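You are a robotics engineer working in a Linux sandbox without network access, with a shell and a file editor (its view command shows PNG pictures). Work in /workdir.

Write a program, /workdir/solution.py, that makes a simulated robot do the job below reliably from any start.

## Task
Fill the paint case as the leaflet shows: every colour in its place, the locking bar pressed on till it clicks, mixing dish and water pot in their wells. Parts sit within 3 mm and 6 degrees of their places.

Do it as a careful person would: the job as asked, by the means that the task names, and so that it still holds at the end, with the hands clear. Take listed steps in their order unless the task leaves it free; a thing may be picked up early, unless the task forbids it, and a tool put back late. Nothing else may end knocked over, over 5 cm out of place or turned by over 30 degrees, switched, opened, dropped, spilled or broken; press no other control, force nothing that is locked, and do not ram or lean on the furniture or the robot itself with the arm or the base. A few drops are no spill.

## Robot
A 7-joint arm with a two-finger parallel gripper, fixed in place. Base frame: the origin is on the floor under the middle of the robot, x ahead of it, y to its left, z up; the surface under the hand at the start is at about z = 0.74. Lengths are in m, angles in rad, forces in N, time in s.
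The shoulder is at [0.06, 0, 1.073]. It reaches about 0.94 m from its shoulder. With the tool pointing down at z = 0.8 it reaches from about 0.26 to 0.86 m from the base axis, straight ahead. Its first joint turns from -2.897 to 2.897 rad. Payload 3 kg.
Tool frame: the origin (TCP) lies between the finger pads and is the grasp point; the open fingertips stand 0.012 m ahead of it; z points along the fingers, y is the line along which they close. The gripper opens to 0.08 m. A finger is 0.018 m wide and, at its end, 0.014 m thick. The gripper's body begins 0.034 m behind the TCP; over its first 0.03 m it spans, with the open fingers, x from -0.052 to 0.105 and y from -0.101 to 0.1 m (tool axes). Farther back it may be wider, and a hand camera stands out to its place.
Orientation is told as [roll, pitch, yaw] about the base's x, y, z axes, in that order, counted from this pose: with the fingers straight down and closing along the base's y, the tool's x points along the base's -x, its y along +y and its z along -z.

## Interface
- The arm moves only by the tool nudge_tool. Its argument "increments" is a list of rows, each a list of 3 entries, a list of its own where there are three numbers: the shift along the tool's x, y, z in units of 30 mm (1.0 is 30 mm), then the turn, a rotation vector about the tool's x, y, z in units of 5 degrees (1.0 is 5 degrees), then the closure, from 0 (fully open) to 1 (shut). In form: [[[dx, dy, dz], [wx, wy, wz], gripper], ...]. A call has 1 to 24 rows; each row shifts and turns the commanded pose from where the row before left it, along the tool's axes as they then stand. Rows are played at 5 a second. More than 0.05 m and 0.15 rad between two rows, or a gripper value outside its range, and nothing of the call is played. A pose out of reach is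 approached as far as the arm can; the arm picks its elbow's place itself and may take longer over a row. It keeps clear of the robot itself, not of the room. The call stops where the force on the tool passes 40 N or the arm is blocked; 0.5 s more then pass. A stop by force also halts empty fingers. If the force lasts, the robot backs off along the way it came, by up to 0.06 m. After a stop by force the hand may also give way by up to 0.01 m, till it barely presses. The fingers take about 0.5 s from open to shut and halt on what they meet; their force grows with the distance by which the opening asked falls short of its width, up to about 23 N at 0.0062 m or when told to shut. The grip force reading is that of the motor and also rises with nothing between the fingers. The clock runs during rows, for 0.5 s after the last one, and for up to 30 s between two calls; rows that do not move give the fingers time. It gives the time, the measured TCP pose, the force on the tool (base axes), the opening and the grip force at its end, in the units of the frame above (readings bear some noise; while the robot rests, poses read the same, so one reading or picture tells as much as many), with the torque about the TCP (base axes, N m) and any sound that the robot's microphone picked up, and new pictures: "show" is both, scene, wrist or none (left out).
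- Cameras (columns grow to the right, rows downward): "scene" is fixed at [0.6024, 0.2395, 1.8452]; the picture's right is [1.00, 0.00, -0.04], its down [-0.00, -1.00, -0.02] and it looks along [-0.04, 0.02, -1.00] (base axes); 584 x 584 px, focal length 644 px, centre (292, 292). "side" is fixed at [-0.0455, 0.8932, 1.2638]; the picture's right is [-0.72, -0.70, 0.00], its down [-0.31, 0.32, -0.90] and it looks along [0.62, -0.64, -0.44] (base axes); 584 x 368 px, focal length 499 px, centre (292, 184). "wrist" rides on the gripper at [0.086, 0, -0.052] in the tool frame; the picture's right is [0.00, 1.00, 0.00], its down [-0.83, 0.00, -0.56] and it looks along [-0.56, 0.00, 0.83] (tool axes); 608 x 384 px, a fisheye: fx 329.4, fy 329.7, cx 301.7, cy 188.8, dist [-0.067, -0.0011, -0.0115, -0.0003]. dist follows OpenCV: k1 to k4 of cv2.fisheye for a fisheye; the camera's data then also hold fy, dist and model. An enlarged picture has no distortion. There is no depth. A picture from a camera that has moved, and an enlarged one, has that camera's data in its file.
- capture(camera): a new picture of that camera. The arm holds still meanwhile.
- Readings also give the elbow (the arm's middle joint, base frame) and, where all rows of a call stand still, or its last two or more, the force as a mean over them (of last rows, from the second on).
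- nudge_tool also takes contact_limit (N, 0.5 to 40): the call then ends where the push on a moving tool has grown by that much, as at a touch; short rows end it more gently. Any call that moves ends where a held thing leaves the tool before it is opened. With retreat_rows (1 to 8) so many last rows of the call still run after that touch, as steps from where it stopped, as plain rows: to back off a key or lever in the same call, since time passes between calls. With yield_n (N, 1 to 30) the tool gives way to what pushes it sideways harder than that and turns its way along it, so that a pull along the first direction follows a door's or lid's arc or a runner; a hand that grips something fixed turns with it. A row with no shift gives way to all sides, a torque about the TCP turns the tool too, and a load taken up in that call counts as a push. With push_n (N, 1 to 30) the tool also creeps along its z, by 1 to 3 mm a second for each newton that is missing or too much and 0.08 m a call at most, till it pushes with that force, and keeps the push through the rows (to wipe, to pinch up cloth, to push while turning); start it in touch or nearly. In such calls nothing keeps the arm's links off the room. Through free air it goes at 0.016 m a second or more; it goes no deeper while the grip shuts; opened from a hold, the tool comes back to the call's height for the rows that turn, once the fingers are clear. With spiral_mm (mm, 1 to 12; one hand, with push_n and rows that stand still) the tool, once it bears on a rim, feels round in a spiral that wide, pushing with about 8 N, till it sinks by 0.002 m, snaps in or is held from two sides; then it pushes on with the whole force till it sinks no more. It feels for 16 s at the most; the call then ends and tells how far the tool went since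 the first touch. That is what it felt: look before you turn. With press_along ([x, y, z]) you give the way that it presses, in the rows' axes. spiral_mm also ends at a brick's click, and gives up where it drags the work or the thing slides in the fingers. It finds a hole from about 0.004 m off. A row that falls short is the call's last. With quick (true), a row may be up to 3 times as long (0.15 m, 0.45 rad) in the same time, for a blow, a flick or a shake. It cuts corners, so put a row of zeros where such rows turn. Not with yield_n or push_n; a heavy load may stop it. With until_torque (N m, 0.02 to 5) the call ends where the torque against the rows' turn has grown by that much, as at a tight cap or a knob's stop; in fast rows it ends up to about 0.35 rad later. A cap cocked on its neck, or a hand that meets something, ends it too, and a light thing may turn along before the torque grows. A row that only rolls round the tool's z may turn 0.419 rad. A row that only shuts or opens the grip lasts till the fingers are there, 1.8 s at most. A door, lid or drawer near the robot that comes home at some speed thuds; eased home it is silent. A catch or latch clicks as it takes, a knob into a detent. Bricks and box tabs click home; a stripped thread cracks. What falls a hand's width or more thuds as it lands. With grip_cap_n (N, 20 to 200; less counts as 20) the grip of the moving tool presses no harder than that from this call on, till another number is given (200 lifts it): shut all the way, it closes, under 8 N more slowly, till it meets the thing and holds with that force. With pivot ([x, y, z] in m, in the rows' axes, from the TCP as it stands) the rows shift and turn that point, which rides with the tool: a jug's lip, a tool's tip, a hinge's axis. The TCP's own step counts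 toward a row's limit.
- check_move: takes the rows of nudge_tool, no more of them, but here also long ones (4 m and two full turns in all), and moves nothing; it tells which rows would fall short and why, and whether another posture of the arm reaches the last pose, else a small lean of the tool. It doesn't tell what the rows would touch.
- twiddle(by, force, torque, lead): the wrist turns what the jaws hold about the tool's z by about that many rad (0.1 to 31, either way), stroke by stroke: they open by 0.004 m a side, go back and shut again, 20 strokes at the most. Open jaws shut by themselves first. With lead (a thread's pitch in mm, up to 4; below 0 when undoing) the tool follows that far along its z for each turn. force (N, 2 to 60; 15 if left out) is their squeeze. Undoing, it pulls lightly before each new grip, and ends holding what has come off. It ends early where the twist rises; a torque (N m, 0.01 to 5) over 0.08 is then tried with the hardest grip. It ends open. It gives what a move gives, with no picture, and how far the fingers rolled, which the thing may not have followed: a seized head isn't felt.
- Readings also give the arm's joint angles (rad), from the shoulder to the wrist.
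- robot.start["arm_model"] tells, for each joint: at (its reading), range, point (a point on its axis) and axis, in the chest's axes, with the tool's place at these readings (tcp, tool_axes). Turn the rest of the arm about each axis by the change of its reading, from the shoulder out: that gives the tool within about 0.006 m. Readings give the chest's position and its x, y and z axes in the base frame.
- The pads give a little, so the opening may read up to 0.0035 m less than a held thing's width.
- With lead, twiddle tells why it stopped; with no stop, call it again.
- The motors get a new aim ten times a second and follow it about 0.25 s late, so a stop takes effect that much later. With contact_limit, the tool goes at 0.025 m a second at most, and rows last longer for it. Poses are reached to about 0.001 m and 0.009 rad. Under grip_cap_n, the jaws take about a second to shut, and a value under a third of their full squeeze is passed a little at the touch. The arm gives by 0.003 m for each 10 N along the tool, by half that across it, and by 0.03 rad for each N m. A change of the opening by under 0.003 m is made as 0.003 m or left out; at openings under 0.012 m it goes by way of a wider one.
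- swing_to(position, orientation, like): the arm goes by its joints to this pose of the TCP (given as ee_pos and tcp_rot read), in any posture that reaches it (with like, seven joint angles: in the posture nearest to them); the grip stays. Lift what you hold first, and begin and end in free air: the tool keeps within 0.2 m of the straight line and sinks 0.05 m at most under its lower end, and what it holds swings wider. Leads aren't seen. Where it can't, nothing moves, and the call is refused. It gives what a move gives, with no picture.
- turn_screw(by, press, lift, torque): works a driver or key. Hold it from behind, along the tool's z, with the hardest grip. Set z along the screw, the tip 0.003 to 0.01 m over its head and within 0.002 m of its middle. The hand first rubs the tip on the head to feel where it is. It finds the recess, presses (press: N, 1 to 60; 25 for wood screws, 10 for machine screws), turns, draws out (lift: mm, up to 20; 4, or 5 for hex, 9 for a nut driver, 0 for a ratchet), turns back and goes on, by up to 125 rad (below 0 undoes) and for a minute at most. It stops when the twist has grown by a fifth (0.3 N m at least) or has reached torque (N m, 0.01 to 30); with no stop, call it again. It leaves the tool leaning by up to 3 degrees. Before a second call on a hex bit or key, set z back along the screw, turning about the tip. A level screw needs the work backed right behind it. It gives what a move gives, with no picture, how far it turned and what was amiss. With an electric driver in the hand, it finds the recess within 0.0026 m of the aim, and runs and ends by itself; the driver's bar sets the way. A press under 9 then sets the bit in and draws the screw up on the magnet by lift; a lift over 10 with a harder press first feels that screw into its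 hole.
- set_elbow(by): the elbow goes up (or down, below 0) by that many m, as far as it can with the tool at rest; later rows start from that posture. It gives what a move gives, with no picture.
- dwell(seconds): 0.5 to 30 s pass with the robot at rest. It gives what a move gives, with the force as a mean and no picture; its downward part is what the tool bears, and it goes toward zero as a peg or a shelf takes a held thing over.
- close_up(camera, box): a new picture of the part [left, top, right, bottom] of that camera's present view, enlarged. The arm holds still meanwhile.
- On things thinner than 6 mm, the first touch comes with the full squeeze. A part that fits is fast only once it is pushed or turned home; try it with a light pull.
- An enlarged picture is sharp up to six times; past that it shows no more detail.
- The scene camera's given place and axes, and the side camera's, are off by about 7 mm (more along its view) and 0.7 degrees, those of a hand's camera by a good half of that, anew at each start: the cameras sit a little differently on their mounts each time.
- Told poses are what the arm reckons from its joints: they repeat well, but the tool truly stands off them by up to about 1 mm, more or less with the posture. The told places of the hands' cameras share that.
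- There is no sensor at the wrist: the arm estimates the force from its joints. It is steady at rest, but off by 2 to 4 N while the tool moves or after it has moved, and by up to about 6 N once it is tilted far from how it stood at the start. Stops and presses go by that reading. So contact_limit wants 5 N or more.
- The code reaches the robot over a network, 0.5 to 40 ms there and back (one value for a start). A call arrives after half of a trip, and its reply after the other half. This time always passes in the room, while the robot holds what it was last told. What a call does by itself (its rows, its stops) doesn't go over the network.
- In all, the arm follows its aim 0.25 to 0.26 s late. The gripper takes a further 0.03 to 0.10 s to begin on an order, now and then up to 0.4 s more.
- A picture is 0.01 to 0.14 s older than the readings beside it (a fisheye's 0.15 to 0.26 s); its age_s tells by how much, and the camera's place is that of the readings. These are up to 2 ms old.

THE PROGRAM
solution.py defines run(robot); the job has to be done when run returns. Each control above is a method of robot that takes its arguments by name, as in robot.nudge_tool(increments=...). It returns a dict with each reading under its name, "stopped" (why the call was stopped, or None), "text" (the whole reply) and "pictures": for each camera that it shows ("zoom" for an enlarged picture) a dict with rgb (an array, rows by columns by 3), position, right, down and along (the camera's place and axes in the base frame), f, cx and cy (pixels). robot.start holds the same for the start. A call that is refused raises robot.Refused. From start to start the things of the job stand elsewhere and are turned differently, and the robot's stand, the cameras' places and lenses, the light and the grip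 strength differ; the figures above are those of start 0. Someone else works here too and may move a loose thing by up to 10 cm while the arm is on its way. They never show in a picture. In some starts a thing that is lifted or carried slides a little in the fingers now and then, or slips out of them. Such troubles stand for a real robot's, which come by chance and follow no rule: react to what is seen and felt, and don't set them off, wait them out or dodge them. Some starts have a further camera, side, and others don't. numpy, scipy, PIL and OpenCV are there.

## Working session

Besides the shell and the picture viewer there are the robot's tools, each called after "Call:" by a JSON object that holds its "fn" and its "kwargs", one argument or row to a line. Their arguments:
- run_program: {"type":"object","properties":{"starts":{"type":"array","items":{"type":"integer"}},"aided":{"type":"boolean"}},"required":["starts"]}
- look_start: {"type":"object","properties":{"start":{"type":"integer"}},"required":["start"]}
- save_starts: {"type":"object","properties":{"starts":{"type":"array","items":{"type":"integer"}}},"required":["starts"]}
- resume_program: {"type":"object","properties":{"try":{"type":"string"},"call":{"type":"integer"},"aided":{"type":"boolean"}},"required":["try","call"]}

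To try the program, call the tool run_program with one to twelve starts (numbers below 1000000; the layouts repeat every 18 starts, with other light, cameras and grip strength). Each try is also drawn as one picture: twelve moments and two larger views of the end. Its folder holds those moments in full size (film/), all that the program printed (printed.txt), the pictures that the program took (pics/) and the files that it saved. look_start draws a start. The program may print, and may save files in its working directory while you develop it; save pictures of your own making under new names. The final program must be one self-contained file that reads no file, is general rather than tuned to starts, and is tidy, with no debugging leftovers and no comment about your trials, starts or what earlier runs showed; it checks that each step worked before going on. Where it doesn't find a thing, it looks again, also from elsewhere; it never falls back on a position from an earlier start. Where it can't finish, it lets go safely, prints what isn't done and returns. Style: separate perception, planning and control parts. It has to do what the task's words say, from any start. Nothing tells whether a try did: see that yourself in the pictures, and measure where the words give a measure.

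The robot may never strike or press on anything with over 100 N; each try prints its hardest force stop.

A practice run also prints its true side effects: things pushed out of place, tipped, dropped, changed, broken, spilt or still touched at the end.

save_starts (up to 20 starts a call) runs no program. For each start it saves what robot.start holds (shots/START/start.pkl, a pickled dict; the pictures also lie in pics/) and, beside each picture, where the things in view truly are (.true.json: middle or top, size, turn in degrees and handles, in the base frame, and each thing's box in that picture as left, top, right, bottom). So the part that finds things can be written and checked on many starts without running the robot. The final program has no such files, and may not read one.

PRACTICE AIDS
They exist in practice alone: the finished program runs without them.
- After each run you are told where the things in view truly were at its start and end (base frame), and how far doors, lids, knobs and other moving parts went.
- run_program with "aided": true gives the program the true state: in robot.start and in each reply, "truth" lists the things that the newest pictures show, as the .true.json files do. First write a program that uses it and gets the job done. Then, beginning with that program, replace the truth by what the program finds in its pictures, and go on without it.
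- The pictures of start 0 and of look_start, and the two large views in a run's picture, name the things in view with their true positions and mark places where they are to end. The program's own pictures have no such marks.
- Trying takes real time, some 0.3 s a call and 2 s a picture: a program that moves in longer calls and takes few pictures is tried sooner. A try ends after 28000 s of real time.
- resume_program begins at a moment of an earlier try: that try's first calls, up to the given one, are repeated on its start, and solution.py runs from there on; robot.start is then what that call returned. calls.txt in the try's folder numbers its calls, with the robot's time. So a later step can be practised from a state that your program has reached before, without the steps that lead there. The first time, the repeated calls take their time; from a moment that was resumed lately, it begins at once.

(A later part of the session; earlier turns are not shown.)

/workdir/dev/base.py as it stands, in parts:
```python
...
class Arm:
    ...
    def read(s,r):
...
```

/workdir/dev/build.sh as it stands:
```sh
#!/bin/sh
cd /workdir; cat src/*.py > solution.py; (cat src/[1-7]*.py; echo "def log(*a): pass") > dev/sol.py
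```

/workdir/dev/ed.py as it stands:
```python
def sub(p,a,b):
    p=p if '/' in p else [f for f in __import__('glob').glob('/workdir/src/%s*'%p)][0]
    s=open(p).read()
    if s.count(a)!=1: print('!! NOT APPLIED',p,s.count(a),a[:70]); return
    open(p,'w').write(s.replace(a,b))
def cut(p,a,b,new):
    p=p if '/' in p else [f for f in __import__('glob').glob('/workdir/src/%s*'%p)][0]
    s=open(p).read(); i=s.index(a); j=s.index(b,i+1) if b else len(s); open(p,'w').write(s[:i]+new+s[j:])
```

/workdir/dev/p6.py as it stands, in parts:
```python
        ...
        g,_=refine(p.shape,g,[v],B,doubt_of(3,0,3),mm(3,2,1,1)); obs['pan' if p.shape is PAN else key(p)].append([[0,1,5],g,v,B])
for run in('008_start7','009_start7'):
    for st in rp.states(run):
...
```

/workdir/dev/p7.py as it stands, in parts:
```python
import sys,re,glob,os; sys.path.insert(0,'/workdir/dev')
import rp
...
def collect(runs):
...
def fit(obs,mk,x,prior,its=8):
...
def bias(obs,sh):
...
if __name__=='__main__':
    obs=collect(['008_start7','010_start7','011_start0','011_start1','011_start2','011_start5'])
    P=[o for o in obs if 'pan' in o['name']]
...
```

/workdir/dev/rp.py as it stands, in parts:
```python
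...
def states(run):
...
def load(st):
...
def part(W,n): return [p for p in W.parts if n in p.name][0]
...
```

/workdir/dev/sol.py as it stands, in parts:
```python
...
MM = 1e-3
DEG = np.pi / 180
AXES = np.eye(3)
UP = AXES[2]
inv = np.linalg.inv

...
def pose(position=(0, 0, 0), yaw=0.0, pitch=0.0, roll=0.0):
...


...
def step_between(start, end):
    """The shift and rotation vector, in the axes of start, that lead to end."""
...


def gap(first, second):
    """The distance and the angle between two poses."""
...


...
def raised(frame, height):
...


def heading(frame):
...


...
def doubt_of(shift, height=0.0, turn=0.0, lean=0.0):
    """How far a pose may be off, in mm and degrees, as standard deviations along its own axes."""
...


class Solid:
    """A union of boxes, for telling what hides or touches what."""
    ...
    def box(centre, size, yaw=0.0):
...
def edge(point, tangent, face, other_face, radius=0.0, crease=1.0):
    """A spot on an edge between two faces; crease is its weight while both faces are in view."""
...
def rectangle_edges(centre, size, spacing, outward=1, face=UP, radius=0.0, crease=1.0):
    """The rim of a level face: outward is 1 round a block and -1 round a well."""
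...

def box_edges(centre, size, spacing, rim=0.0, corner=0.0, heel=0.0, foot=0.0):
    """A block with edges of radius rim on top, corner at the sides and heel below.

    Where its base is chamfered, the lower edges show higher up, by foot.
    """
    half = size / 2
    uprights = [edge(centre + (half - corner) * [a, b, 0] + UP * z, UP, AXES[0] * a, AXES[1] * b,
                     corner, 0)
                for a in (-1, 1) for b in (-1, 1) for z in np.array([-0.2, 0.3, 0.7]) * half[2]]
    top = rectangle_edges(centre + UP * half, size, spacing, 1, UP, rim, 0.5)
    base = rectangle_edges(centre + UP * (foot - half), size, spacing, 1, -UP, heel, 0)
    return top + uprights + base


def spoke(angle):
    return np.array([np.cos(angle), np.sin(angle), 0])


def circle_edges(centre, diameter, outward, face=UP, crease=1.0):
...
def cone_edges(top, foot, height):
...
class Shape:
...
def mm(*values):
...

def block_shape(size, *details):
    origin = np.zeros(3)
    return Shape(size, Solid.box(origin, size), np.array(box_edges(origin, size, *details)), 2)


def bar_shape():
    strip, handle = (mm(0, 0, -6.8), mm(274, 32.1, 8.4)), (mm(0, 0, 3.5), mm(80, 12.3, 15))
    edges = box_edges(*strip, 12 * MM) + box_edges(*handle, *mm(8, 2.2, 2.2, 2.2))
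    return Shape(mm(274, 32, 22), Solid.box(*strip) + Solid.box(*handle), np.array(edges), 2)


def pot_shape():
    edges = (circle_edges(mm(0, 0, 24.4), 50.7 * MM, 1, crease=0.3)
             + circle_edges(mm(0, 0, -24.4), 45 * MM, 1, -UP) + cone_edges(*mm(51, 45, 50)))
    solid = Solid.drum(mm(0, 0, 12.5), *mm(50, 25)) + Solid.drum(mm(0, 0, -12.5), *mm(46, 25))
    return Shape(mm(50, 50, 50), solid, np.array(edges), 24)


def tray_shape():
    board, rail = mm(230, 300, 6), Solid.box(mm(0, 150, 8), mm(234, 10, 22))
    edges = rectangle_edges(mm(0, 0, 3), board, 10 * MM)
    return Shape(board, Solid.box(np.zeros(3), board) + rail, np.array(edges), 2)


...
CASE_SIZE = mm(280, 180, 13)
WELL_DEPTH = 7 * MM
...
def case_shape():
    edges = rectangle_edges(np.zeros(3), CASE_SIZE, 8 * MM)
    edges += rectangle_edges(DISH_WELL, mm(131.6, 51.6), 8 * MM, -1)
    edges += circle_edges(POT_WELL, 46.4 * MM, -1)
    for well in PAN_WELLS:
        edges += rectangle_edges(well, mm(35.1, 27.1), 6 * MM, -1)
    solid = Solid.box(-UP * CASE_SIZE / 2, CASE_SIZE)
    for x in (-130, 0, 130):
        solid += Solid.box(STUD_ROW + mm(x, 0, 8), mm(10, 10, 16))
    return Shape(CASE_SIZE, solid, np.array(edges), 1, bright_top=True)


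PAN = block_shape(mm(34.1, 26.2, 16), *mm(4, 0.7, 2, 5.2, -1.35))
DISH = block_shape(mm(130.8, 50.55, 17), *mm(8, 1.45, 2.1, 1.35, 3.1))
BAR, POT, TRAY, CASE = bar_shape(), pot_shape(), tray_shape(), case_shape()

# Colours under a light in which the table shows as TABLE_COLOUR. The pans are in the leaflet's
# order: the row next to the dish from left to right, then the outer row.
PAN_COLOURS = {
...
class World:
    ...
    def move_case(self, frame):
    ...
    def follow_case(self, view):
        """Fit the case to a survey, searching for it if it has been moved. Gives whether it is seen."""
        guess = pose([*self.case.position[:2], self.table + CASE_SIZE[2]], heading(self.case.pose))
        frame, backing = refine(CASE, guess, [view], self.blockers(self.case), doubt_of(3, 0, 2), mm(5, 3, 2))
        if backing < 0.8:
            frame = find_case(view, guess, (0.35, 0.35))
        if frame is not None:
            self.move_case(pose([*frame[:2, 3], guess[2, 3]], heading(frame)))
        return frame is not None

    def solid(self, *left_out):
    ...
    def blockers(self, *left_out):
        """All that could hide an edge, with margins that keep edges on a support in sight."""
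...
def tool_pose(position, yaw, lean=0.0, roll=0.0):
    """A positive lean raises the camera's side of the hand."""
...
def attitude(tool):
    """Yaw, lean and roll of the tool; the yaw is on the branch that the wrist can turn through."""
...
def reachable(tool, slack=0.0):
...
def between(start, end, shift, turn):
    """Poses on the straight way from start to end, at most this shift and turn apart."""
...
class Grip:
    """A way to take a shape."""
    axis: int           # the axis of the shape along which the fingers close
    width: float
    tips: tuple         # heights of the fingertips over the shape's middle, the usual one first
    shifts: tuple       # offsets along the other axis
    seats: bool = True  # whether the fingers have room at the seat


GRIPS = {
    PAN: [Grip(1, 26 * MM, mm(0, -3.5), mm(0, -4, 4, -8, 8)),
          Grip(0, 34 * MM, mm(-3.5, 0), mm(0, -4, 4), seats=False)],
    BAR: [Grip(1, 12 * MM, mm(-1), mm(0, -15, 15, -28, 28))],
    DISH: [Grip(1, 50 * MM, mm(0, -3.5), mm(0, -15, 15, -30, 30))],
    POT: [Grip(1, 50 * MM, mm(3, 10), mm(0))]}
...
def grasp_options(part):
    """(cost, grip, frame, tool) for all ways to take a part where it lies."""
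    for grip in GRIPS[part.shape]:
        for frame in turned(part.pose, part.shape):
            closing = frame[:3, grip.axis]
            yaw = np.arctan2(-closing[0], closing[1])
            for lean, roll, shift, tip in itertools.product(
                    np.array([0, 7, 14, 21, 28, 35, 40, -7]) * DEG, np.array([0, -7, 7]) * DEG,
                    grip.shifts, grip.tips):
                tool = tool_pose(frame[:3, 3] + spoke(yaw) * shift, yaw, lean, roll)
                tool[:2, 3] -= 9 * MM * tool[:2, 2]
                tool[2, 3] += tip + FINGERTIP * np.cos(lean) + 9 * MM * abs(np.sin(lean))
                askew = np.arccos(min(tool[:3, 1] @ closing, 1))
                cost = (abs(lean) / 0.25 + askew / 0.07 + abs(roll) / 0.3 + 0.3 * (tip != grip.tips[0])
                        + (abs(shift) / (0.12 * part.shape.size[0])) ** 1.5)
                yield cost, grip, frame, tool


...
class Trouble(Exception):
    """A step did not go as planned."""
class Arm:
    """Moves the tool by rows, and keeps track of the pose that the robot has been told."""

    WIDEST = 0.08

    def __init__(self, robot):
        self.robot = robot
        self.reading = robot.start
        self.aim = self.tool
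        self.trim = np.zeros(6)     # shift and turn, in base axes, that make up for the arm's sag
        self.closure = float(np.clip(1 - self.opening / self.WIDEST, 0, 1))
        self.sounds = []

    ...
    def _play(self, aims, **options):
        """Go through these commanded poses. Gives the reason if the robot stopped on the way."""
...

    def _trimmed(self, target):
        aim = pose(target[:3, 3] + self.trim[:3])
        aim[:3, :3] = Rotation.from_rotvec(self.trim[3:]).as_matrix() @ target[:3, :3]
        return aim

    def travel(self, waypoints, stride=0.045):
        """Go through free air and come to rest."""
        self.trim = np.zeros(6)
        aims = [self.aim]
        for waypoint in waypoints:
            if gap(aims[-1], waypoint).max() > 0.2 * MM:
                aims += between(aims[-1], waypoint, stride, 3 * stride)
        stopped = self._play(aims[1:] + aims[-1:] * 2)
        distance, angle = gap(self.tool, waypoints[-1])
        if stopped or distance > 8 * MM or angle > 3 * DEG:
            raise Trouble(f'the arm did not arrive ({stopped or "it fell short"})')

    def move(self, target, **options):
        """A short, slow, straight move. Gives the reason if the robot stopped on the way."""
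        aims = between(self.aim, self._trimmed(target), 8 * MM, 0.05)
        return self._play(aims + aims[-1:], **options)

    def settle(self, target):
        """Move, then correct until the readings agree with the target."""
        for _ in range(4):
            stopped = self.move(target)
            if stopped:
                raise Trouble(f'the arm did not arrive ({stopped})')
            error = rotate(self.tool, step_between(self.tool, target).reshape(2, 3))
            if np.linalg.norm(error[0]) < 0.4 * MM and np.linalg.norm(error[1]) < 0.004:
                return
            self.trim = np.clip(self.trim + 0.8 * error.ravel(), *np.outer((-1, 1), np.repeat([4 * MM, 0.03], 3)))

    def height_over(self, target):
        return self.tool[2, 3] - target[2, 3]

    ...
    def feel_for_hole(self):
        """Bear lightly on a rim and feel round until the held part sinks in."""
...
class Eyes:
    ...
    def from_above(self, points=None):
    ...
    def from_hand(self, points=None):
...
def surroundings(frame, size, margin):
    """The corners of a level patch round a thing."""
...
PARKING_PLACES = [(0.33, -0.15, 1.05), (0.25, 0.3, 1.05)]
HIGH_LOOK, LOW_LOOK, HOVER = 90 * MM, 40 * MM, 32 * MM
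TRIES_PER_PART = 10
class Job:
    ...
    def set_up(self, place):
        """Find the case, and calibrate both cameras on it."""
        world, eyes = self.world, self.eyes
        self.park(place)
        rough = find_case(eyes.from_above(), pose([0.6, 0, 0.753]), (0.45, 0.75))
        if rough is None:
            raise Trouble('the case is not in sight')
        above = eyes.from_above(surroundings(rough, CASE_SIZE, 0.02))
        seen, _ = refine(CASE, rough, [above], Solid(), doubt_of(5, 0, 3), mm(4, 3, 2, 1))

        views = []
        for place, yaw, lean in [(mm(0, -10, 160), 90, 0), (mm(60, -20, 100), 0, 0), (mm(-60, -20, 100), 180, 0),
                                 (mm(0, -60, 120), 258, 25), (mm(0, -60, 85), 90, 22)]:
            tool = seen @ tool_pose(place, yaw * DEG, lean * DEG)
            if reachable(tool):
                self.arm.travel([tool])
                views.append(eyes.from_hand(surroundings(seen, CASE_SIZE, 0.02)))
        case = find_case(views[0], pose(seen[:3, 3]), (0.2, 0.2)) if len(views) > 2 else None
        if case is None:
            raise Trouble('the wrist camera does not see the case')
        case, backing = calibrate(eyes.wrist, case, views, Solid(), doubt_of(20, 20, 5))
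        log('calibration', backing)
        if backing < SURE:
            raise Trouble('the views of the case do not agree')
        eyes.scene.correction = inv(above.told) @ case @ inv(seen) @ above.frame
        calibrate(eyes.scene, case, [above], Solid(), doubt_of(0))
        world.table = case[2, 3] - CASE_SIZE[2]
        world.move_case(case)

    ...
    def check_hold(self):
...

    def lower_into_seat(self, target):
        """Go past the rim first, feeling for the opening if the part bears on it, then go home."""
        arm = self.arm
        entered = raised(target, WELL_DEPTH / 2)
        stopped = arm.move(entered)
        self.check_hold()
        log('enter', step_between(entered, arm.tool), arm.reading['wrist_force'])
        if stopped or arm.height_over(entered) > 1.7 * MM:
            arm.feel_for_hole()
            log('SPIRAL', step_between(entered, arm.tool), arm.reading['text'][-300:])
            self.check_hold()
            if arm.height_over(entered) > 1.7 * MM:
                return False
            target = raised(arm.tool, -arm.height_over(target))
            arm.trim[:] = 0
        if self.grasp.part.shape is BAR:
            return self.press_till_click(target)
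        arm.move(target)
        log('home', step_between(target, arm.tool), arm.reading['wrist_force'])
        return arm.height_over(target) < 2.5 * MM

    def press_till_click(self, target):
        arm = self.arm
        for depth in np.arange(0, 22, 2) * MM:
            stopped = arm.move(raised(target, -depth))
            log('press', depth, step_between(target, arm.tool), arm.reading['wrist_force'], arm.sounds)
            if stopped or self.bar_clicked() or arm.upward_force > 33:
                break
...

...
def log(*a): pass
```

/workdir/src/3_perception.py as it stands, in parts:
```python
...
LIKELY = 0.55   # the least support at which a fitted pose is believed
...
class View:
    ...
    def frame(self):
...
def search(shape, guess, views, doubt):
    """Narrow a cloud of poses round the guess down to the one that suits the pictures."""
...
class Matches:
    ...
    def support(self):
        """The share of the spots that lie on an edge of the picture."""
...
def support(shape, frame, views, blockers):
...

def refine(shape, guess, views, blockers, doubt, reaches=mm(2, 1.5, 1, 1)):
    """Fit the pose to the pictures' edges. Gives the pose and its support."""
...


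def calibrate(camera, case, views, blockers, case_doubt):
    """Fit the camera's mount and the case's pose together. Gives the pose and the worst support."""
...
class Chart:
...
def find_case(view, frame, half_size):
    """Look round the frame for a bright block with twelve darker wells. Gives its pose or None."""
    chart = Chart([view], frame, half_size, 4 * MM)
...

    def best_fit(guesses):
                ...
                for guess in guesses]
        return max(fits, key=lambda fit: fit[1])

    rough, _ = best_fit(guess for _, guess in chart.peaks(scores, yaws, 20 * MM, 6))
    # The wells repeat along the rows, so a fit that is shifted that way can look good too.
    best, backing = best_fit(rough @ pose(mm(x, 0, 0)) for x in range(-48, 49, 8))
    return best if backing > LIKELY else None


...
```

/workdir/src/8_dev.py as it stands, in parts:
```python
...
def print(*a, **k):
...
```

View /workdir/v/a.png

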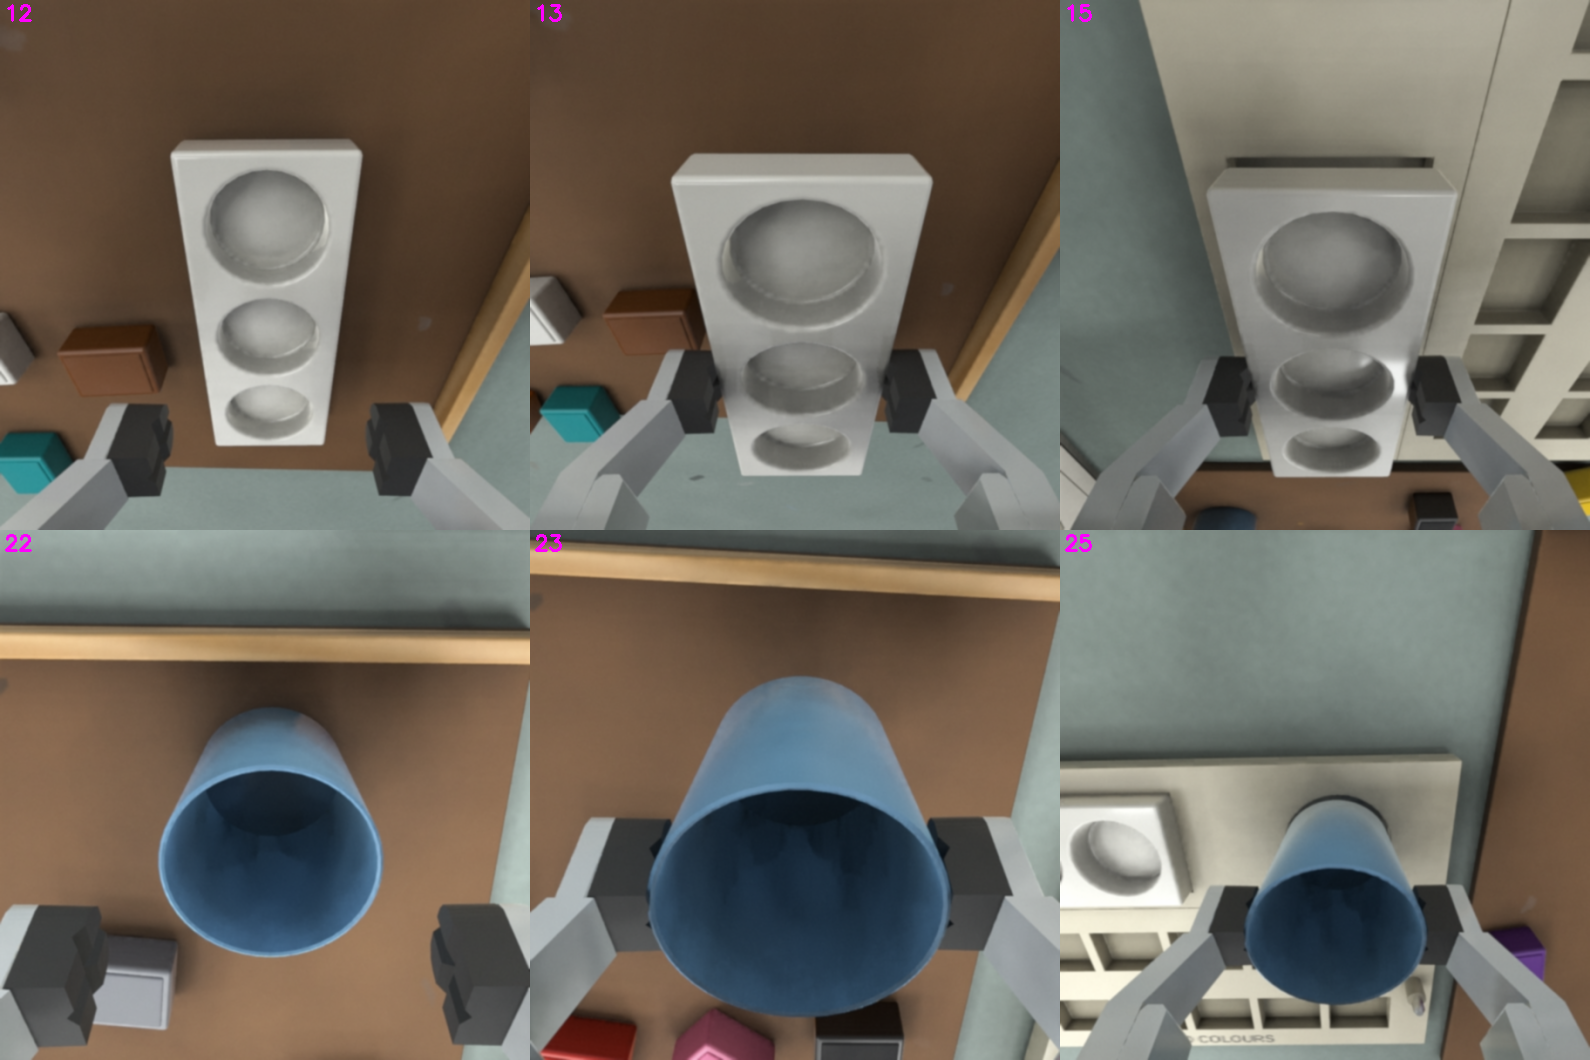

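```bash
cd /workdir && cat > /tmp/a.py <<'EOF'
import sys; sys.path.insert(0,'/workdir/dev')
from p7 import *
obs=collect(['008_start7','009_start7','010_start7'])
D=[o for o in obs if 'dish' in o['name'] and (o['kind']!='look' or o['g'][2,3]<.757)]
def mk(x):
    L,W,H,r,c,inset,foot=x; size=mm(L,W,17); z=np.zeros(3)
    e=rectangle_edges(mm(0,0,H-8.5),size,8*MM,1,UP,r*MM,1e-3)+rectangle_edges(mm(0,0,foot-8.5),size-mm(2*inset,2*inset,0),8*MM,1,-UP,r*MM,0)
    e+=[edge((size/2-(c+inset*(.5-t/17))*MM)*[a,b,0]+UP*t*MM,UP,AXES[0]*a,AXES[1]*b,c*MM,0) for a in(-1,1) for b in(-1,1) for t in(-2,2.5,6)]
    return Shape(DISH.size,DISH.solid,np.array(e),2)
for pr in([1,1,1,1,1,1,3],[1,1,1,1,1,1,.001],[1,1,1,1,1,.001,3],[.001,.001,1,1,1,1,3]):
    x=fit(D,mk,[130,50,17,1,1,0,0],pr); bias(D,mk(x))
P=[o for o in obs if 'pot' in o['name']]
def mk(x):
    top,foot,zt,zf,ct,cf=x
    edges = (circle_edges(mm(0, 0, zt), top * MM, 1, crease=0.3) + circle_edges(mm(0, 0, zf), foot * MM, 1, -UP) + cone_edges(*mm(ct, cf, 50)))
    return Shape(POT.size,POT.solid,np.array(edges),24)
print('pot'); bias(P,POT); x=fit(P,mk,[50.7,45,24.4,-24.4,51,45],[1]*6); bias(P,mk(x))
P=[o for o in obs if 'bar' in o['name']]
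def mk(x):
    strip, handle = (mm(0, 0, -11+x[1]/2+x[6]), mm(274, x[0], x[1])), (mm(0, 0, x[4]-7.5), mm(x[2], x[3], 15))
    edges = box_edges(*strip, 12 * MM) + box_edges(*handle, *mm(8, x[5], x[5], x[5]))
    return Shape(BAR.size,BAR.solid,np.array(edges),2)
print('bar'); bias(P,BAR); x=fit(P,mk,[32,8.4,80,12.3,11,2.2,0],[1]*7); bias(P,mk(x))
EOF
time python /tmp/a.py
```

```text
[130.91  50.3   17.14   1.64   2.04  -0.     2.9 ] [0.51 0.22 0.48 0.4  0.42 0.12 0.92] {'look': (10, np.float64(0.055), np.float64(0.961)), 'hold': (35, np.float64(0.021), np.float64(0.931)), 'seat': (1, np.float64(0.181), np.float64(0.828))}
look free dz: median [-0.    0.96  0.99] sd [0.31 0.02 0.01]
seat free dz: median [-0.55  0.83  0.89] sd [0. 0. 0.]
[131.29  50.78  16.22   1.87   1.31  -0.22   0.  ] [0.48 0.17 0.41 0.39 0.35 0.12 0.  ] {'look': (10, np.float64(0.07), np.float64(0.948)), 'hold': (35, np.float64(0.024), np.float64(0.934)), 'seat': (1, np.float64(0.119), np.float64(0.85))}
look free dz: median [-0.02  0.96  0.98] sd [0.38 0.04 0.01]
seat free dz: median [-0.37  0.85  0.88] sd [0. 0. 0.]
[130.96  50.31  17.08   1.61   2.03  -0.     2.87] [0.5  0.22 0.48 0.4  0.42 0.   0.91] {'look': (10, np.float64(0.057), np.float64(0.961)), 'hold': (35, np.float64(0.021), np.float64(0.931)), 'seat': (1, np.float64(0.182), np.float64(0.828))}
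look free dz: median [-0.05  0.96  0.99] sd [0.31 0.02 0.01]
seat free dz: median [-0.54  0.83  0.89] sd [0. 0. 0.]
[130.    50.    17.84   1.61   1.8   -0.05   3.33] [0.   0.   0.29 0.28 0.4  0.12 0.67] {'look': (10, np.float64(0.056), np.float64(0.961)), 'hold': (35, np.float64(0.022), np.float64(0.931)), 'seat': (1, np.float64(0.21), np.float64(0.794))}
look free dz: median [0.11 0.96 0.99] sd [0.33 0.02 0.01]
seat free dz: median [-0.68  0.79  0.89] sd [0. 0. 0.]
pot
look free dz: median [-0.39  0.95  0.97] sd [0.06 0.01 0.  ]
seat free dz: median [-0.81  0.81  0.92] sd [0. 0. 0.]
[ 50.57  44.74  24.09 -25.6   51.33  44.79] [0.4  0.44 0.88 1.33 0.59 0.57] {'look': (2, np.float64(0.029), np.float64(0.971)), 'hold': (3, np.float64(0.044), np.float64(0.904)), 'seat': (1, np.float64(0.076), np.float64(0.875))}
look free dz: median [0.08 0.97 0.97] sd [0.12 0.   0.  ]
seat free dz: median [-0.33  0.9   0.91] sd [0. 0. 0.]
bar
look free dz: median [7.16 0.5  0.82] sd [0.27 0.1  0.03]
seat free dz: median [1.41 0.75 0.81] sd [0. 0. 0.]
[33.12  8.86 81.58 12.77 12.27  2.03  0.46] [0.2  1.62 1.48 0.2  1.66 0.84 1.62] {'look': (2, np.float64(0.153), np.float64(0.733)), 'hold': (3, np.float64(0.036), np.float64(0.918)), 'seat': (1, np.float64(0.242), np.float64(0.678))}
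look free dz: median [1.12 0.75 0.78] sd [0.81 0.06 0.03]
seat free dz: median [-3.9   0.65  0.76] sd [0. 0. 0.]
real	0m12.562s
user	0m12.073s
sys	0m0.545s
```

```bash
cd /workdir && cat > /tmp/e1.py <<'EOF'
import sys; sys.path.insert(0,'/workdir/dev')
from ed import *
cut('2','def box_edges','def spoke','''def box_edges(centre, size, spacing, radius=0.0):
    """A block whose edges are rounded to this radius."""
    half = size / 2
    uprights = [edge(centre + (half - radius) * [a, b, 0] + UP * z, UP, AXES[0] * a, AXES[1] * b,
                     radius, 0)
                for a in (-1, 1) for b in (-1, 1) for z in np.array([-0.3, 0.2, 0.6]) * half[2]]
    top = rectangle_edges(centre + UP * half, size, spacing, 1, UP, radius, 0.15)
    base = rectangle_edges(centre - UP * half, size, spacing, 1, -UP, radius, 0)
    return top + uprights + base


''')
cut('2','def block_shape','def bar_shape','''def pan_shape():
    """The paint stands a little proud of the pan's body."""
    size, body = mm(34, 26, 16), (mm(0, 0, -0.5), mm(34, 26, 15))
    return Shape(size, Solid.box(ORIGIN, size), np.array(box_edges(*body, *mm(4, 1.25))), 2)


def dish_shape():
    """The dish stands on a foot that is hidden under its body."""
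    size, body = mm(130.8, 50.3, 17), (mm(0, 0, 1.5), mm(130.8, 50.3, 14.3))
    return Shape(size, Solid.box(ORIGIN, size), np.array(box_edges(*body, *mm(8, 1.65))), 2)


''')
sub('2',"*mm(8, 2.2, 2.2, 2.2))","*mm(8, 2))")
cut('2',"PAN = block_shape","\n# Colours under","PAN, DISH, BAR, POT = pan_shape(), dish_shape(), bar_shape(), pot_shape()\nTRAY, CASE = tray_shape(), case_shape()\n")
sub('2',"mm(0, 0, 24.4), 50.7 * MM","mm(0, 0, 24.3), 50.5 * MM")
sub('2',"mm(0, 0, -24.4), 45 * MM, 1, -UP) + cone_edges(*mm(51, 45, 50))","mm(0, 0, -25), 44.8 * MM, 1, -UP) + cone_edges(*mm(51.2, 44.8, 50))")
sub('2',"Solid.box(np.zeros(3), board)","Solid.box(ORIGIN, board)")
sub('2',"rectangle_edges(np.zeros(3), CASE_SIZE","rectangle_edges(ORIGIN, CASE_SIZE")
sub('2',"mm(131.6, 51.6)","mm(131.5, 51.4)")
sub('1',"UP = AXES[2]\n","ORIGIN, UP = np.zeros(3), AXES[2]\n")
EOF
python /tmp/e1.py; dev/build.sh; cat runs/011_start4/log.txt | head -12; python dev/rp.py 011_start4 400 0 1 2 3 4 5 6 7; tail -5 runs/011_start4/calls.txt | cut -c1-300
```

```text
  pic 2
  pic 3
  pic 4
  pic 5
  pic 6
>> white pan: the wrist camera does not see the case
  pic 9
  pic 10
  pic 11
  pic 12
  pic 13
>> white pan: the wrist camera does not see the case
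143 273.0 s close_up
144 275.9 s nudge_tool
145 279.2 s nudge_tool
146 280.9 s nudge_tool
147 284.3 s nudge_tool
```

View /workdir/v/a.png

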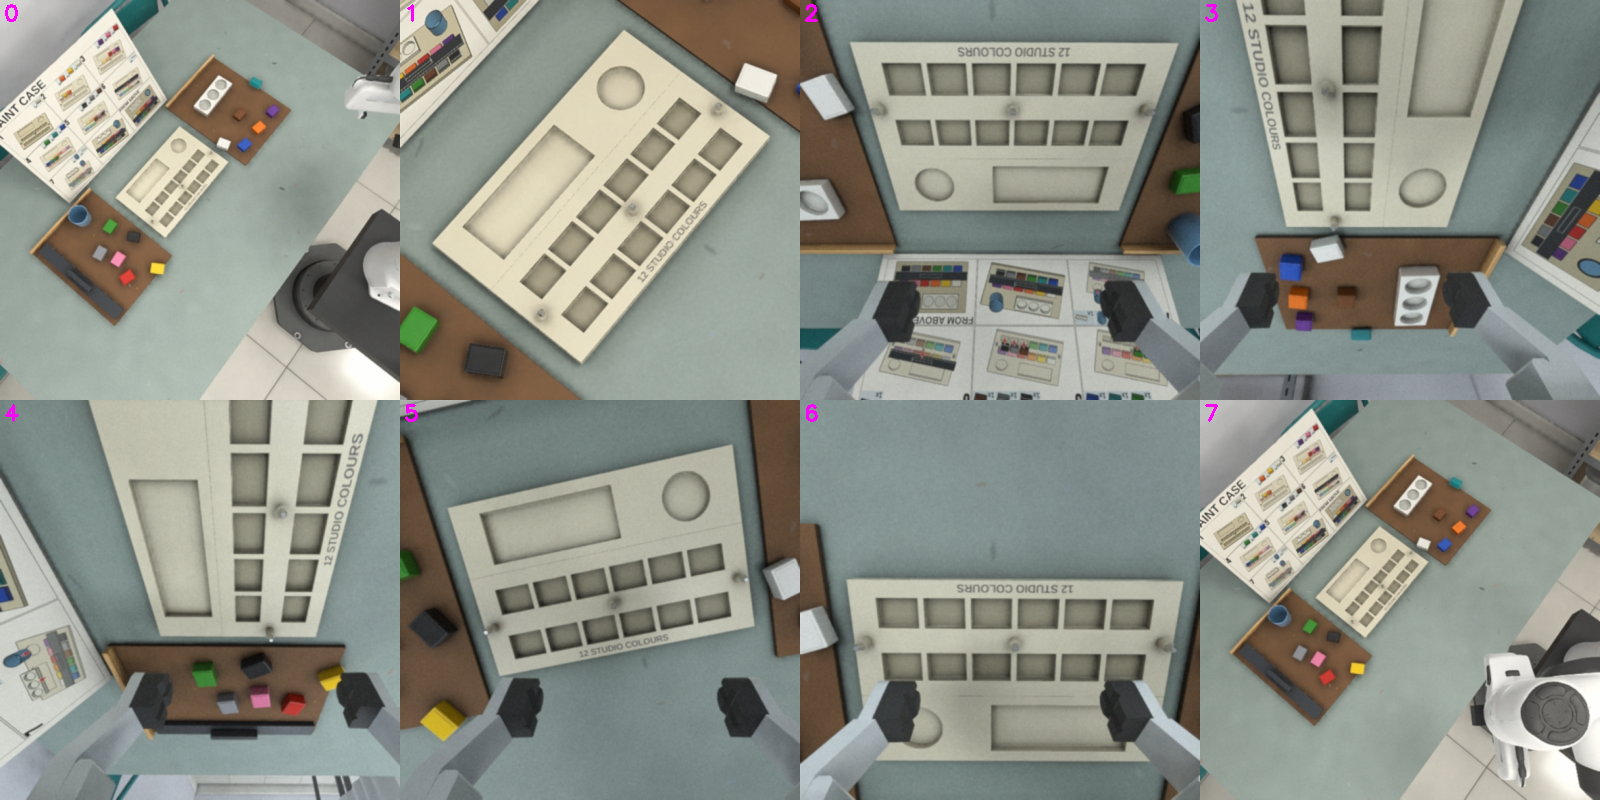

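```bash
cd /workdir && cat > /tmp/a.py <<'EOF'
import sys; sys.path.insert(0,'/workdir/dev')
from rp import *
S=states('011_start4')
np.set_printoptions(precision=3)
for n,s in enumerate(S):
    if n<7 or n>55: print(n,s['cam'],s['tool'][:3,3],attitude(s['tool'])/DEG)
EOF
python /tmp/a.py; ls runs/011_start4 runs/011_start4/film; tail -12 runs/011_start4/calls.txt
```

```text
0 scene [ 0.33 -0.15  1.05] [-57.697   0.057   0.   ]
1 scene [ 0.33 -0.15  1.05] [-57.697   0.057   0.   ]
2 wrist [0.667 0.163 0.941] [0.229 0.    0.   ]
3 wrist [0.657 0.103 0.881] [-89.611   0.229   0.229]
4 wrist [0.656 0.222 0.881] [90.298 -0.115 -0.286]
5 wrist [0.616 0.162 0.901] [168.22   24.981  -0.172]
6 wrist [0.617 0.162 0.866] [ 0.516 22.002  0.115]
56 scene [ 0.336 -0.152  1.052] [-44.519   0.401   0.115]
57 scene [ 0.336 -0.152  1.052] [-44.519   0.401   0.115]
58 wrist [0.672 0.162 0.944] [0.516 0.172 0.458]
59 wrist [0.662 0.102 0.885] [-89.381   0.516  -0.286]
60 wrist [0.661 0.222 0.885] [90.585 -0.286  0.115]
61 wrist [0.621 0.162 0.904] [168.392  24.694  -0.401]
62 wrist [0.622 0.162 0.87 ] [ 0.917 21.887  0.458]
runs/011_start4:
calls.txt
film
film.png
log.txt
pics
printed.txt
solution.py
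views.pkl

runs/011_start4/film:
00_0s.png
01_27s.png
02_38s.png
03_64s.png
04_88s.png
05_100s.png
06_125s.png
07_144s.png
08_175s.png
09_211s.png
10_241s.png
11_284s.png
136 262.0 s nudge_tool
137 263.0 s nudge_tool
138 263.0 s close_up
139 266.8 s nudge_tool
140 266.8 s close_up
141 272.2 s nudge_tool
142 273.0 s nudge_tool
143 273.0 s close_up
144 275.9 s nudge_tool
145 279.2 s nudge_tool
146 280.9 s nudge_tool
147 284.3 s nudge_tool
```

View /workdir/runs/011_start4/film.png

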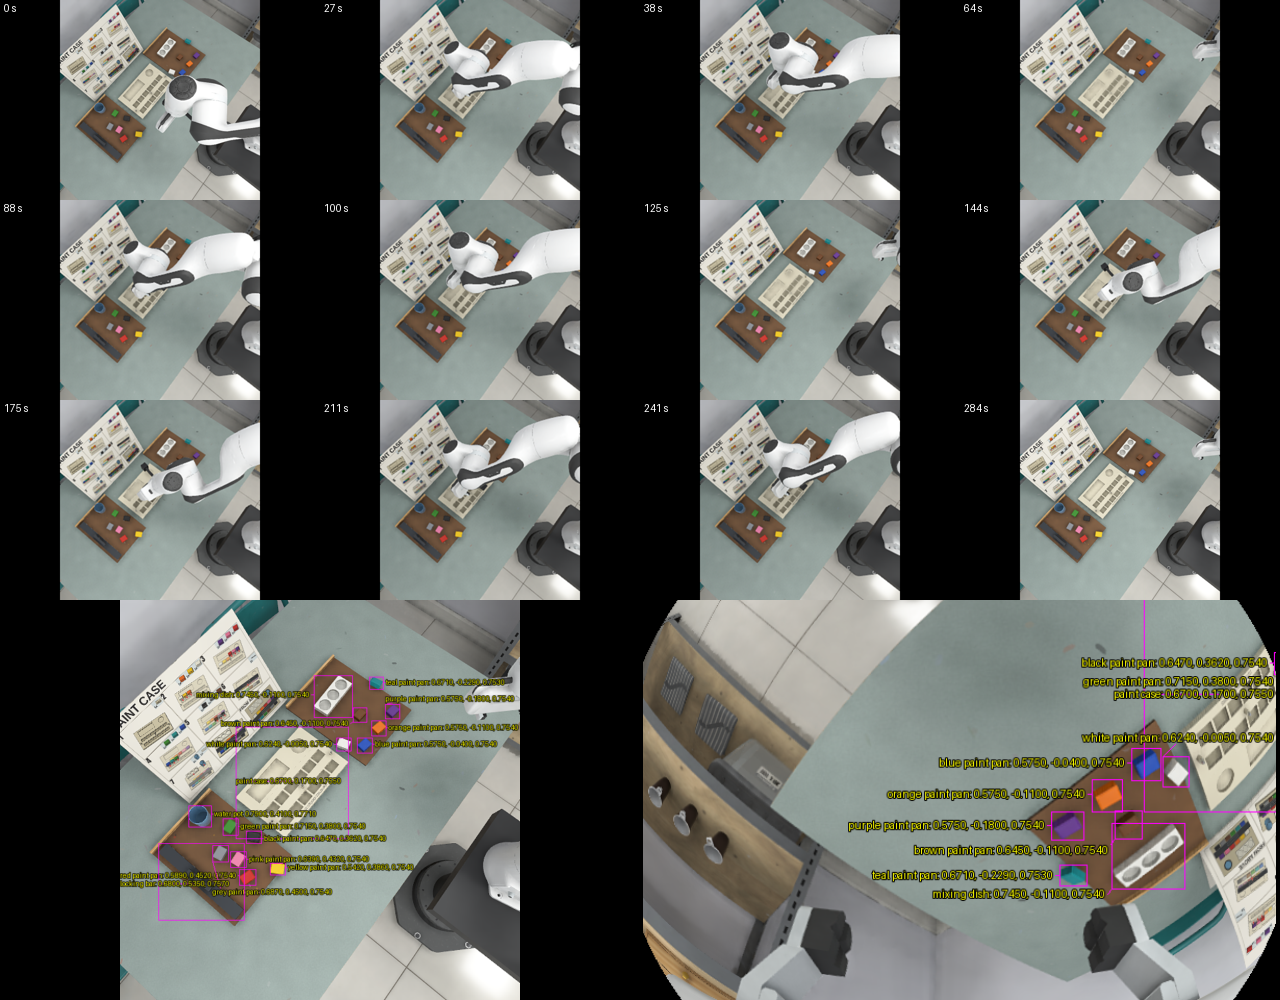

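```bash
cd /workdir && cat > /tmp/e1.py <<'EOF'
import sys; sys.path.insert(0,'/workdir/dev')
from ed import *
# --- control: re-sync instead of trim
sub('6',"        self.trim = np.zeros(6)     # shift and turn, in base axes, that make up for the arm's sag\n","")
cut('6','    def _trimmed','    def height_over','''    def travel(self, waypoints, stride=0.045):
        """Go through free air and come to rest."""
        aims = [self.aim]
        for waypoint in waypoints:
            if gap(aims[-1], waypoint).max() > 0.2 * MM:
                aims += between(aims[-1], waypoint, stride, 3 * stride)
        stopped = self._play(aims[1:] + aims[-1:] * 2)
        self.aim = self.tool
        distance, angle = gap(self.tool, waypoints[-1])
        if stopped or distance > 8 * MM or angle > 3 * DEG:
            raise Trouble(f'the arm did not arrive ({stopped or "it fell short"})')

    def move(self, target, **options):
        """A short, slow, straight move. Gives the reason if the robot stopped on the way."""
        aims = between(self.aim, target, 8 * MM, 0.05)
        return self._play(aims + aims[-1:], **options)

    def settle(self, target):
        """Move in free air, then correct until the readings agree with the target."""
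        for _ in range(4):
            stopped = self.move(target)
            self.aim = self.tool
            if stopped:
                raise Trouble(f'the arm did not arrive ({stopped})')
            if (gap(self.tool, target) < (0.45 * MM, 0.005)).all():
                return

''')
sub('6','"""Moves the tool by rows, and keeps track of the pose that the robot has been told."""','''"""Moves the tool by rows.

    Rows are steps from the last aim. In free air that is set to the measured pose after each move,
    so that errors do not add up.
    """''')
# --- find_case gives support; heights
sub('3','''Gives its pose or None."""''','''Gives pose and support."""''')
sub('3','''    best, backing = best_fit(rough @ pose(mm(x, 0, 0)) for x in range(-48, 49, 8))
    return best if backing > LIKELY else None
''','''    return best_fit(rough @ pose(mm(x, 0, 0)) for x in range(-48, 49, 8))
''')
sub('4','''            frame = find_case(view, guess, (0.35, 0.35))
        if frame is not None:
            self.move_case(pose([*frame[:2, 3], guess[2, 3]], heading(frame)))
        return frame is not None
''','''            frame, backing = max((frame, backing), find_case(view, guess, (0.35, 0.35)), key=by_support)
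        if backing > LIKELY:
            self.move_case(pose([*frame[:2, 3], guess[2, 3]], heading(frame)))
        return backing > LIKELY
''')
sub('3',"        return max(fits, key=lambda fit: fit[1])\n","        return max(fits, key=by_support)\n")
sub('3',"def refine(shape","def by_support(fit):\n    return fit[1]\n\n\ndef refine(shape")
cut('7',"        rough = find_case","        log('calibration'",'''        rough, backing = find_case(eyes.from_above(), pose([0.6, 0, CASE_HEIGHT]), (0.45, 0.75))
        if backing < LIKELY:
            raise Trouble('the case is not in sight')
        above = eyes.from_above(surroundings(rough, CASE_SIZE, 0.02))
        seen, _ = refine(CASE, rough, [above], Solid(), doubt_of(5, 0, 3), mm(4, 3, 2, 1))
        rough = pose([*seen[:2, 3], CASE_HEIGHT], heading(seen))

        views = []
        for position, yaw, lean in CALIBRATION_VIEWS:
            tool = rough @ tool_pose(position, yaw * DEG, lean * DEG)
            if reachable(tool):
                self.arm.travel([tool])
                views.append(eyes.from_hand(surroundings(rough, CASE_SIZE, 0.02)))
        if len(views) < 3:
            raise Trouble('the case is out of reach')
        case, _ = max((find_case(views[0], raised(rough, height), (0.2, 0.2))
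                       for height in mm(0, -10, 10, -20, 20)), key=by_support)
        case, backing = calibrate(eyes.wrist, case, views, Solid(), doubt_of(20, 20, 5))
''')
sub('7',"HIGH_LOOK, LOW_LOOK","""CASE_HEIGHT = 0.74 + CASE_SIZE[2]   # roughly, until it is measured
CALIBRATION_VIEWS = [               # the tool's position, yaw and lean in the case's frame
    (mm(0, -10, 160), 90, 0), (mm(60, -20, 100), 0, 0), (mm(-60, -20, 100), 180, 0),
    (mm(0, -60, 120), 258, 25), (mm(0, -60, 85), 90, 22)]
HIGH_LOOK, LOW_LOOK""")
cut('7',"    def lower_into_seat","    def press_till_click",'''    def lower_into_seat(self, target):
        """Go down in two steps, and feel for the opening if the part bears on the rim."""
        arm, bar = self.arm, self.grasp.part.shape is BAR
        for height in [WELL_DEPTH / 2] if bar else [WELL_DEPTH / 2, 0]:
            stage = raised(target, height)
            stopped = arm.move(stage)
            self.check_hold()
            log('down', height, step_between(stage, arm.tool), arm.reading['wrist_force'])
            if stopped or arm.height_over(stage) > 1.6 * MM:
                arm.feel_for_hole()
                log('SPIRAL', step_between(stage, arm.tool), arm.reading['text'][:400])
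                self.check_hold()
                if arm.height_over(stage) > 2 * MM:
                    return False
                target = raised(arm.tool, -arm.height_over(target))
        return self.press_till_click(target) if bar else True

''')
sub('5',"PAN: [Grip(1, 26 * MM, mm(0, -3.5),","PAN: [Grip(1, 26 * MM, mm(0, -3.5, 3),")
sub('5',"DISH: [Grip(1, 50 * MM, mm(0, -3.5),","DISH: [Grip(1, 50 * MM, mm(0, -3.5, 2),")
sub('5',"0.3 * (tip != grip.tips[0])","0.3 * list(grip.tips).index(tip) ** 3")
sub('5',"heights of the fingertips over the shape's middle, the usual one first","heights of the fingertips over the shape's middle, the best one first")
EOF
python /tmp/e1.py; dev/build.sh; cat > /tmp/a.py <<'EOF'
import sys; sys.path.insert(0,'/workdir/dev')
from p7 import *
import re
np.set_printoptions(precision=1)
for run in ['008_start7','009_start7','010_start7','011_start0','011_start1','011_start2','011_start3','011_start5']:
    S=states(run); L=open(glob.glob('/workdir/runs/%s'%run)[0]+'/log.txt').read().split('\n'); L=[l for l in L if 'TRUE' not in l]
    for i,l in enumerate(L):
        if l.startswith('=='): cur=' '.join(l.split()[1:3])
        if l.startswith('seat'):
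            v,W=load(S[int(L[i-2].split()[1])]); p=part(W,cur)
            f,b=refine(CASE,W.case.pose,[v],W.blockers(W.case),doubt_of(3,1,1.5),mm(4,3,2,1,1)); W.move_case(f)
            seat,B=W.seat(p),W.blockers(p)
            level, ls = refine(p.shape, seat, [v], B, doubt_of(1, 0.3, 2), mm(1.5, 1, 1))
            d=doubt_of(1.5,1.5,3,6) if p.shape is PAN else p.shape.doubt
            free, fs = refine(p.shape, search(p.shape, raised(seat,1.5*MM), [v], d), [v], B, d)
            u=np.r_[[1e3]*3,[1/DEG]*3]
            print(run[:3],cur[:8],'%.2f'%b,step_between(seat,level)*u,'%.2f'%ls,step_between(seat,free)*u,'%.2f'%fs)
EOF
python /tmp/a.py
```

```text
008 white pa 0.98 [-0.7  0.4  0.1  0.   0.   0.1] 0.87 [ 2.4  0.7  1.   1.7 14.4 -1.3] 0.77
008 yellow p 0.97 [-0.2 -0.4 -0.4 -0.  -0.  -0.1] 0.96 [-1.4 -0.4 -1.  -0.1 -3.4 -0.1] 0.99
008 orange p 0.96 [ 0.2  0.2  0.1  0.  -0.  -0.5] 0.95 [-0.2  0.2  0.5  0.2 -4.2 -0.5] 0.90
008 red pan 0.96 [-0.4 -0.2 -0.3 -0.  -0.  -0.4] 0.92 [-1.5 -0.3 -0.7 -0.1 -3.5 -0.8] 0.98
008 pink pan 0.96 [-0.5  0.4 -0.   0.   0.   0.1] 0.93 [-1.1  0.4  0.   0.1 -3.7  0. ] 0.92
008 purple p 0.96 [-0.4  0.2  0.   0.  -0.   0.4] 0.94 [-0.9  0.3  0.3  0.7 -3.9  0.4] 0.93
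008 blue pan 0.96 [-0.1 -0.2 -0.3 -0.  -0.   0.2] 0.93 [-1.1 -0.2 -0.7 -0.1 -3.7  0.2] 0.98
008 teal pan 0.96 [-0.1  0.  -0.2  0.  -0.  -0.3] 0.95 [-1.2  0.1 -0.6  0.1 -3.3 -0. ] 0.96
008 green pa 0.93 [ 0.2  0.3  0.2  0.  -0.  -0.2] 0.93 [ 0.1  0.3  1.   0.5 -4.4 -0.3] 0.91
008 brown pa 0.92 [-0.1  0.  -0.2  0.  -0.   0. ] 0.92 [-0.9  0.1 -0.3  0.3 -3.6  0.1] 0.93
008 grey pan 0.95 [-0.2  0.2  0.2  0.  -0.  -0.1] 0.88 [ 3.1  0.3  1.5  1.7 12.6 -0.8] 0.72
008 black pa 0.89 [-0.2 -0.1 -0.3 -0.  -0.  -0.5] 0.93 [-4.2  0.1  1.4  1.9 10.7 -0.7] 0.78
008 locking  0.90 [-0.2  0.2  0.6 -0.   0.   0. ] 0.79 [-2.8  0.1  0.7 -0.4 -0.4  0. ] 0.78
008 mixing d 0.92 [ 0.8  0.3 -0.4 -0.  -0.   0.7] 0.61 [ 1.8 -0.4  2.1  0.  -2.   0.1] 0.84
008 mixing d 0.93 [-0.   0.4 -0.2 -0.  -0.   0.2] 0.62 [ 0.7 -0.2  2.  -0.  -1.9 -0.4] 0.85
008 mixing d 0.96 [ 1.   0.1 -0.3 -0.  -0.   0.6] 0.58 [ 1.1 -0.3  1.7 -0.4 -2.   0.1] 0.85
008 mixing d 0.90 [ 0.8  0.4 -0.4  0.  -0.   0.5] 0.61 [ 1.9 -0.2  2.1  0.1 -2.  -0.1] 0.82
008 mixing d 0.92 [ 0.6  0.3 -0.4 -0.  -0.   0.6] 0.62 [ 1.7 -0.3  2.   0.1 -2.  -0.1] 0.84
009 mixing d 0.98 [ 0.7  0.3 -0.   0.  -0.   0.5] 0.56 [ 0.9 -0.2  1.9 -0.5 -2.3 -0.3] 0.87
010 mixing d 0.98 [ 0.3  0.1 -0.5 -0.   0.  -0.1] 0.89 [ 0.3  0.1 -0.6  0.2  0.1 -0.1] 0.89
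010 water po 0.97 [ 0.2 -0.2 -0.3 -0.   0.  -1.5] 0.90 [ 0.2 -0.7 -0.8  1.5  0.   2.5] 0.88
011 white pa 0.98 [ 0.   0.   0.1  0.  -0.  -0.5] 0.86 [ 2.7  0.1  1.   1.5 13.4 -1.6] 0.79
011 yellow p 0.98 [ 0.   0.2  0.4  0.  -0.  -0.5] 0.92 [ 0.1  0.2  1.3  0.2 -4.9 -0.4] 0.94
011 orange p 0.98 [-0.3 -0.  -0.2  0.  -0.  -0.2] 0.93 [-1.1 -0.  -0.3 -0.1 -3.9 -0.2] 0.93
011 red pan 0.97 [-0.5 -0.5 -0.2 -0.  -0.   0.4] 0.91 [-1.7 -0.5 -0.7 -0.  -3.6  0.3] 0.98
011 pink pan 0.95 [-0.1 -0.4 -0.1  0.  -0.   0.2] 0.98 [-0.7 -0.4  0.   0.3 -4.1  0.1] 0.96
011 purple p 0.96 [ 0.4  0.3  0.3  0.  -0.  -0.4] 0.91 [ 0.6  0.3  1.5  0.4 -4.8 -0.5] 0.93
011 blue pan 0.98 [-0.6 -0.1 -0.1  0.  -0.   0. ] 0.93 [-1.5 -0.1 -0.2  0.  -4.1  0.1] 0.90
011 white pa 0.96 [ 0.3 -0.2  0.1 -0.  -0.  -0. ] 0.92 [ 0.9 -0.2  0.4 -0.5  4.7 -0.2] 0.92
011 yellow p 0.98 [ 0.8  0.   0.4 -0.   0.   0.8] 0.86 [ 0.8  0.1  1.7 -0.1 -6.2  0.7] 0.93
011 orange p 0.97 [-1.7 -0.5 -0.1  0.  -0.  -0.1] 0.99 [-1.9 -0.5 -0.2  0.2  0.  -0.1] 0.99
011 white pa 0.97 [ 0.3 -0.4  0.   0.   0.   0.2] 0.91 [ 0.6 -0.4  0.3  0.1  0.3  0.1] 0.90
011 yellow p 0.97 [ 0.2  0.   0.1 -0.  -0.  -0.5] 0.96 [-0.4  0.   0.2 -0.2 -3.9 -0.4] 0.93
011 orange p 0.96 [-0.2 -0.3 -0.3  0.  -0.  -0.2] 0.97 [-4.1 -0.3  0.9 -0.1  8.9  0. ] 0.82
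011 red pan 0.96 [-0.   0.2  0.3  0.  -0.  -0.2] 0.90 [-2.3  0.   2.7 -0.8  6.   0.5] 0.73
011 pink pan 0.96 [-0.8 -0.3 -0.1  0.  -0.   0.2] 0.98 [-1.4 -0.3  0.1 -0.1 -3.8  0.1] 0.95
011 purple p 0.97 [-0.   0.1 -0.   0.  -0.  -0.6] 0.92 [-0.6  0.1  0.2  0.4 -3.9 -0.6] 0.92
011 blue pan 0.98 [ 0.  -0.1  0.1  0.  -0.  -0.3] 0.93 [-0.4 -0.1  0.6  0.2 -4.3 -0.3] 0.91
011 teal pan 0.97 [ 0.1  0.   0.1  0.  -0.  -0.1] 0.95 [-0.4  0.1  0.4  0.5 -4.  -0. ] 0.90
011 green pa 0.93 [-0.2  0.1 -0.1 -0.  -0.  -0.2] 0.96 [-4.   0.6  1.3  7.2  7.4 -0.4] 0.78
011 white pa 0.98 [ 0.  -0.2 -0.1  0.  -0.  -0.3] 0.87 [ 0.6 -0.2  0.2  0.4  1.2 -0.7] 0.86
011 yellow p 0.98 [-0.4 -0.3 -0.1  0.  -0.   0.2] 0.94 [-1.3 -0.3 -0.4 -0.  -3.7  0.2] 0.97
011 orange p 0.97 [-0.9 -0.4  0.  -0.   0.   0.2] 0.82 [-0.6 -0.4  2.1 -0.1 11.8  0.1] 0.99
011 white pa 0.98 [-0.6  0.3 -0.  -0.  -0.  -0.1] 0.92 [-1.3  0.2  0.  -0.9 -4.2  0.2] 0.92
011 yellow p 0.97 [ 0.1 -0.2 -0.3  0.  -0.   0.3] 0.89 [ 1.6 -0.2 -1.3  0.4  2.3  0.3] 0.97
```

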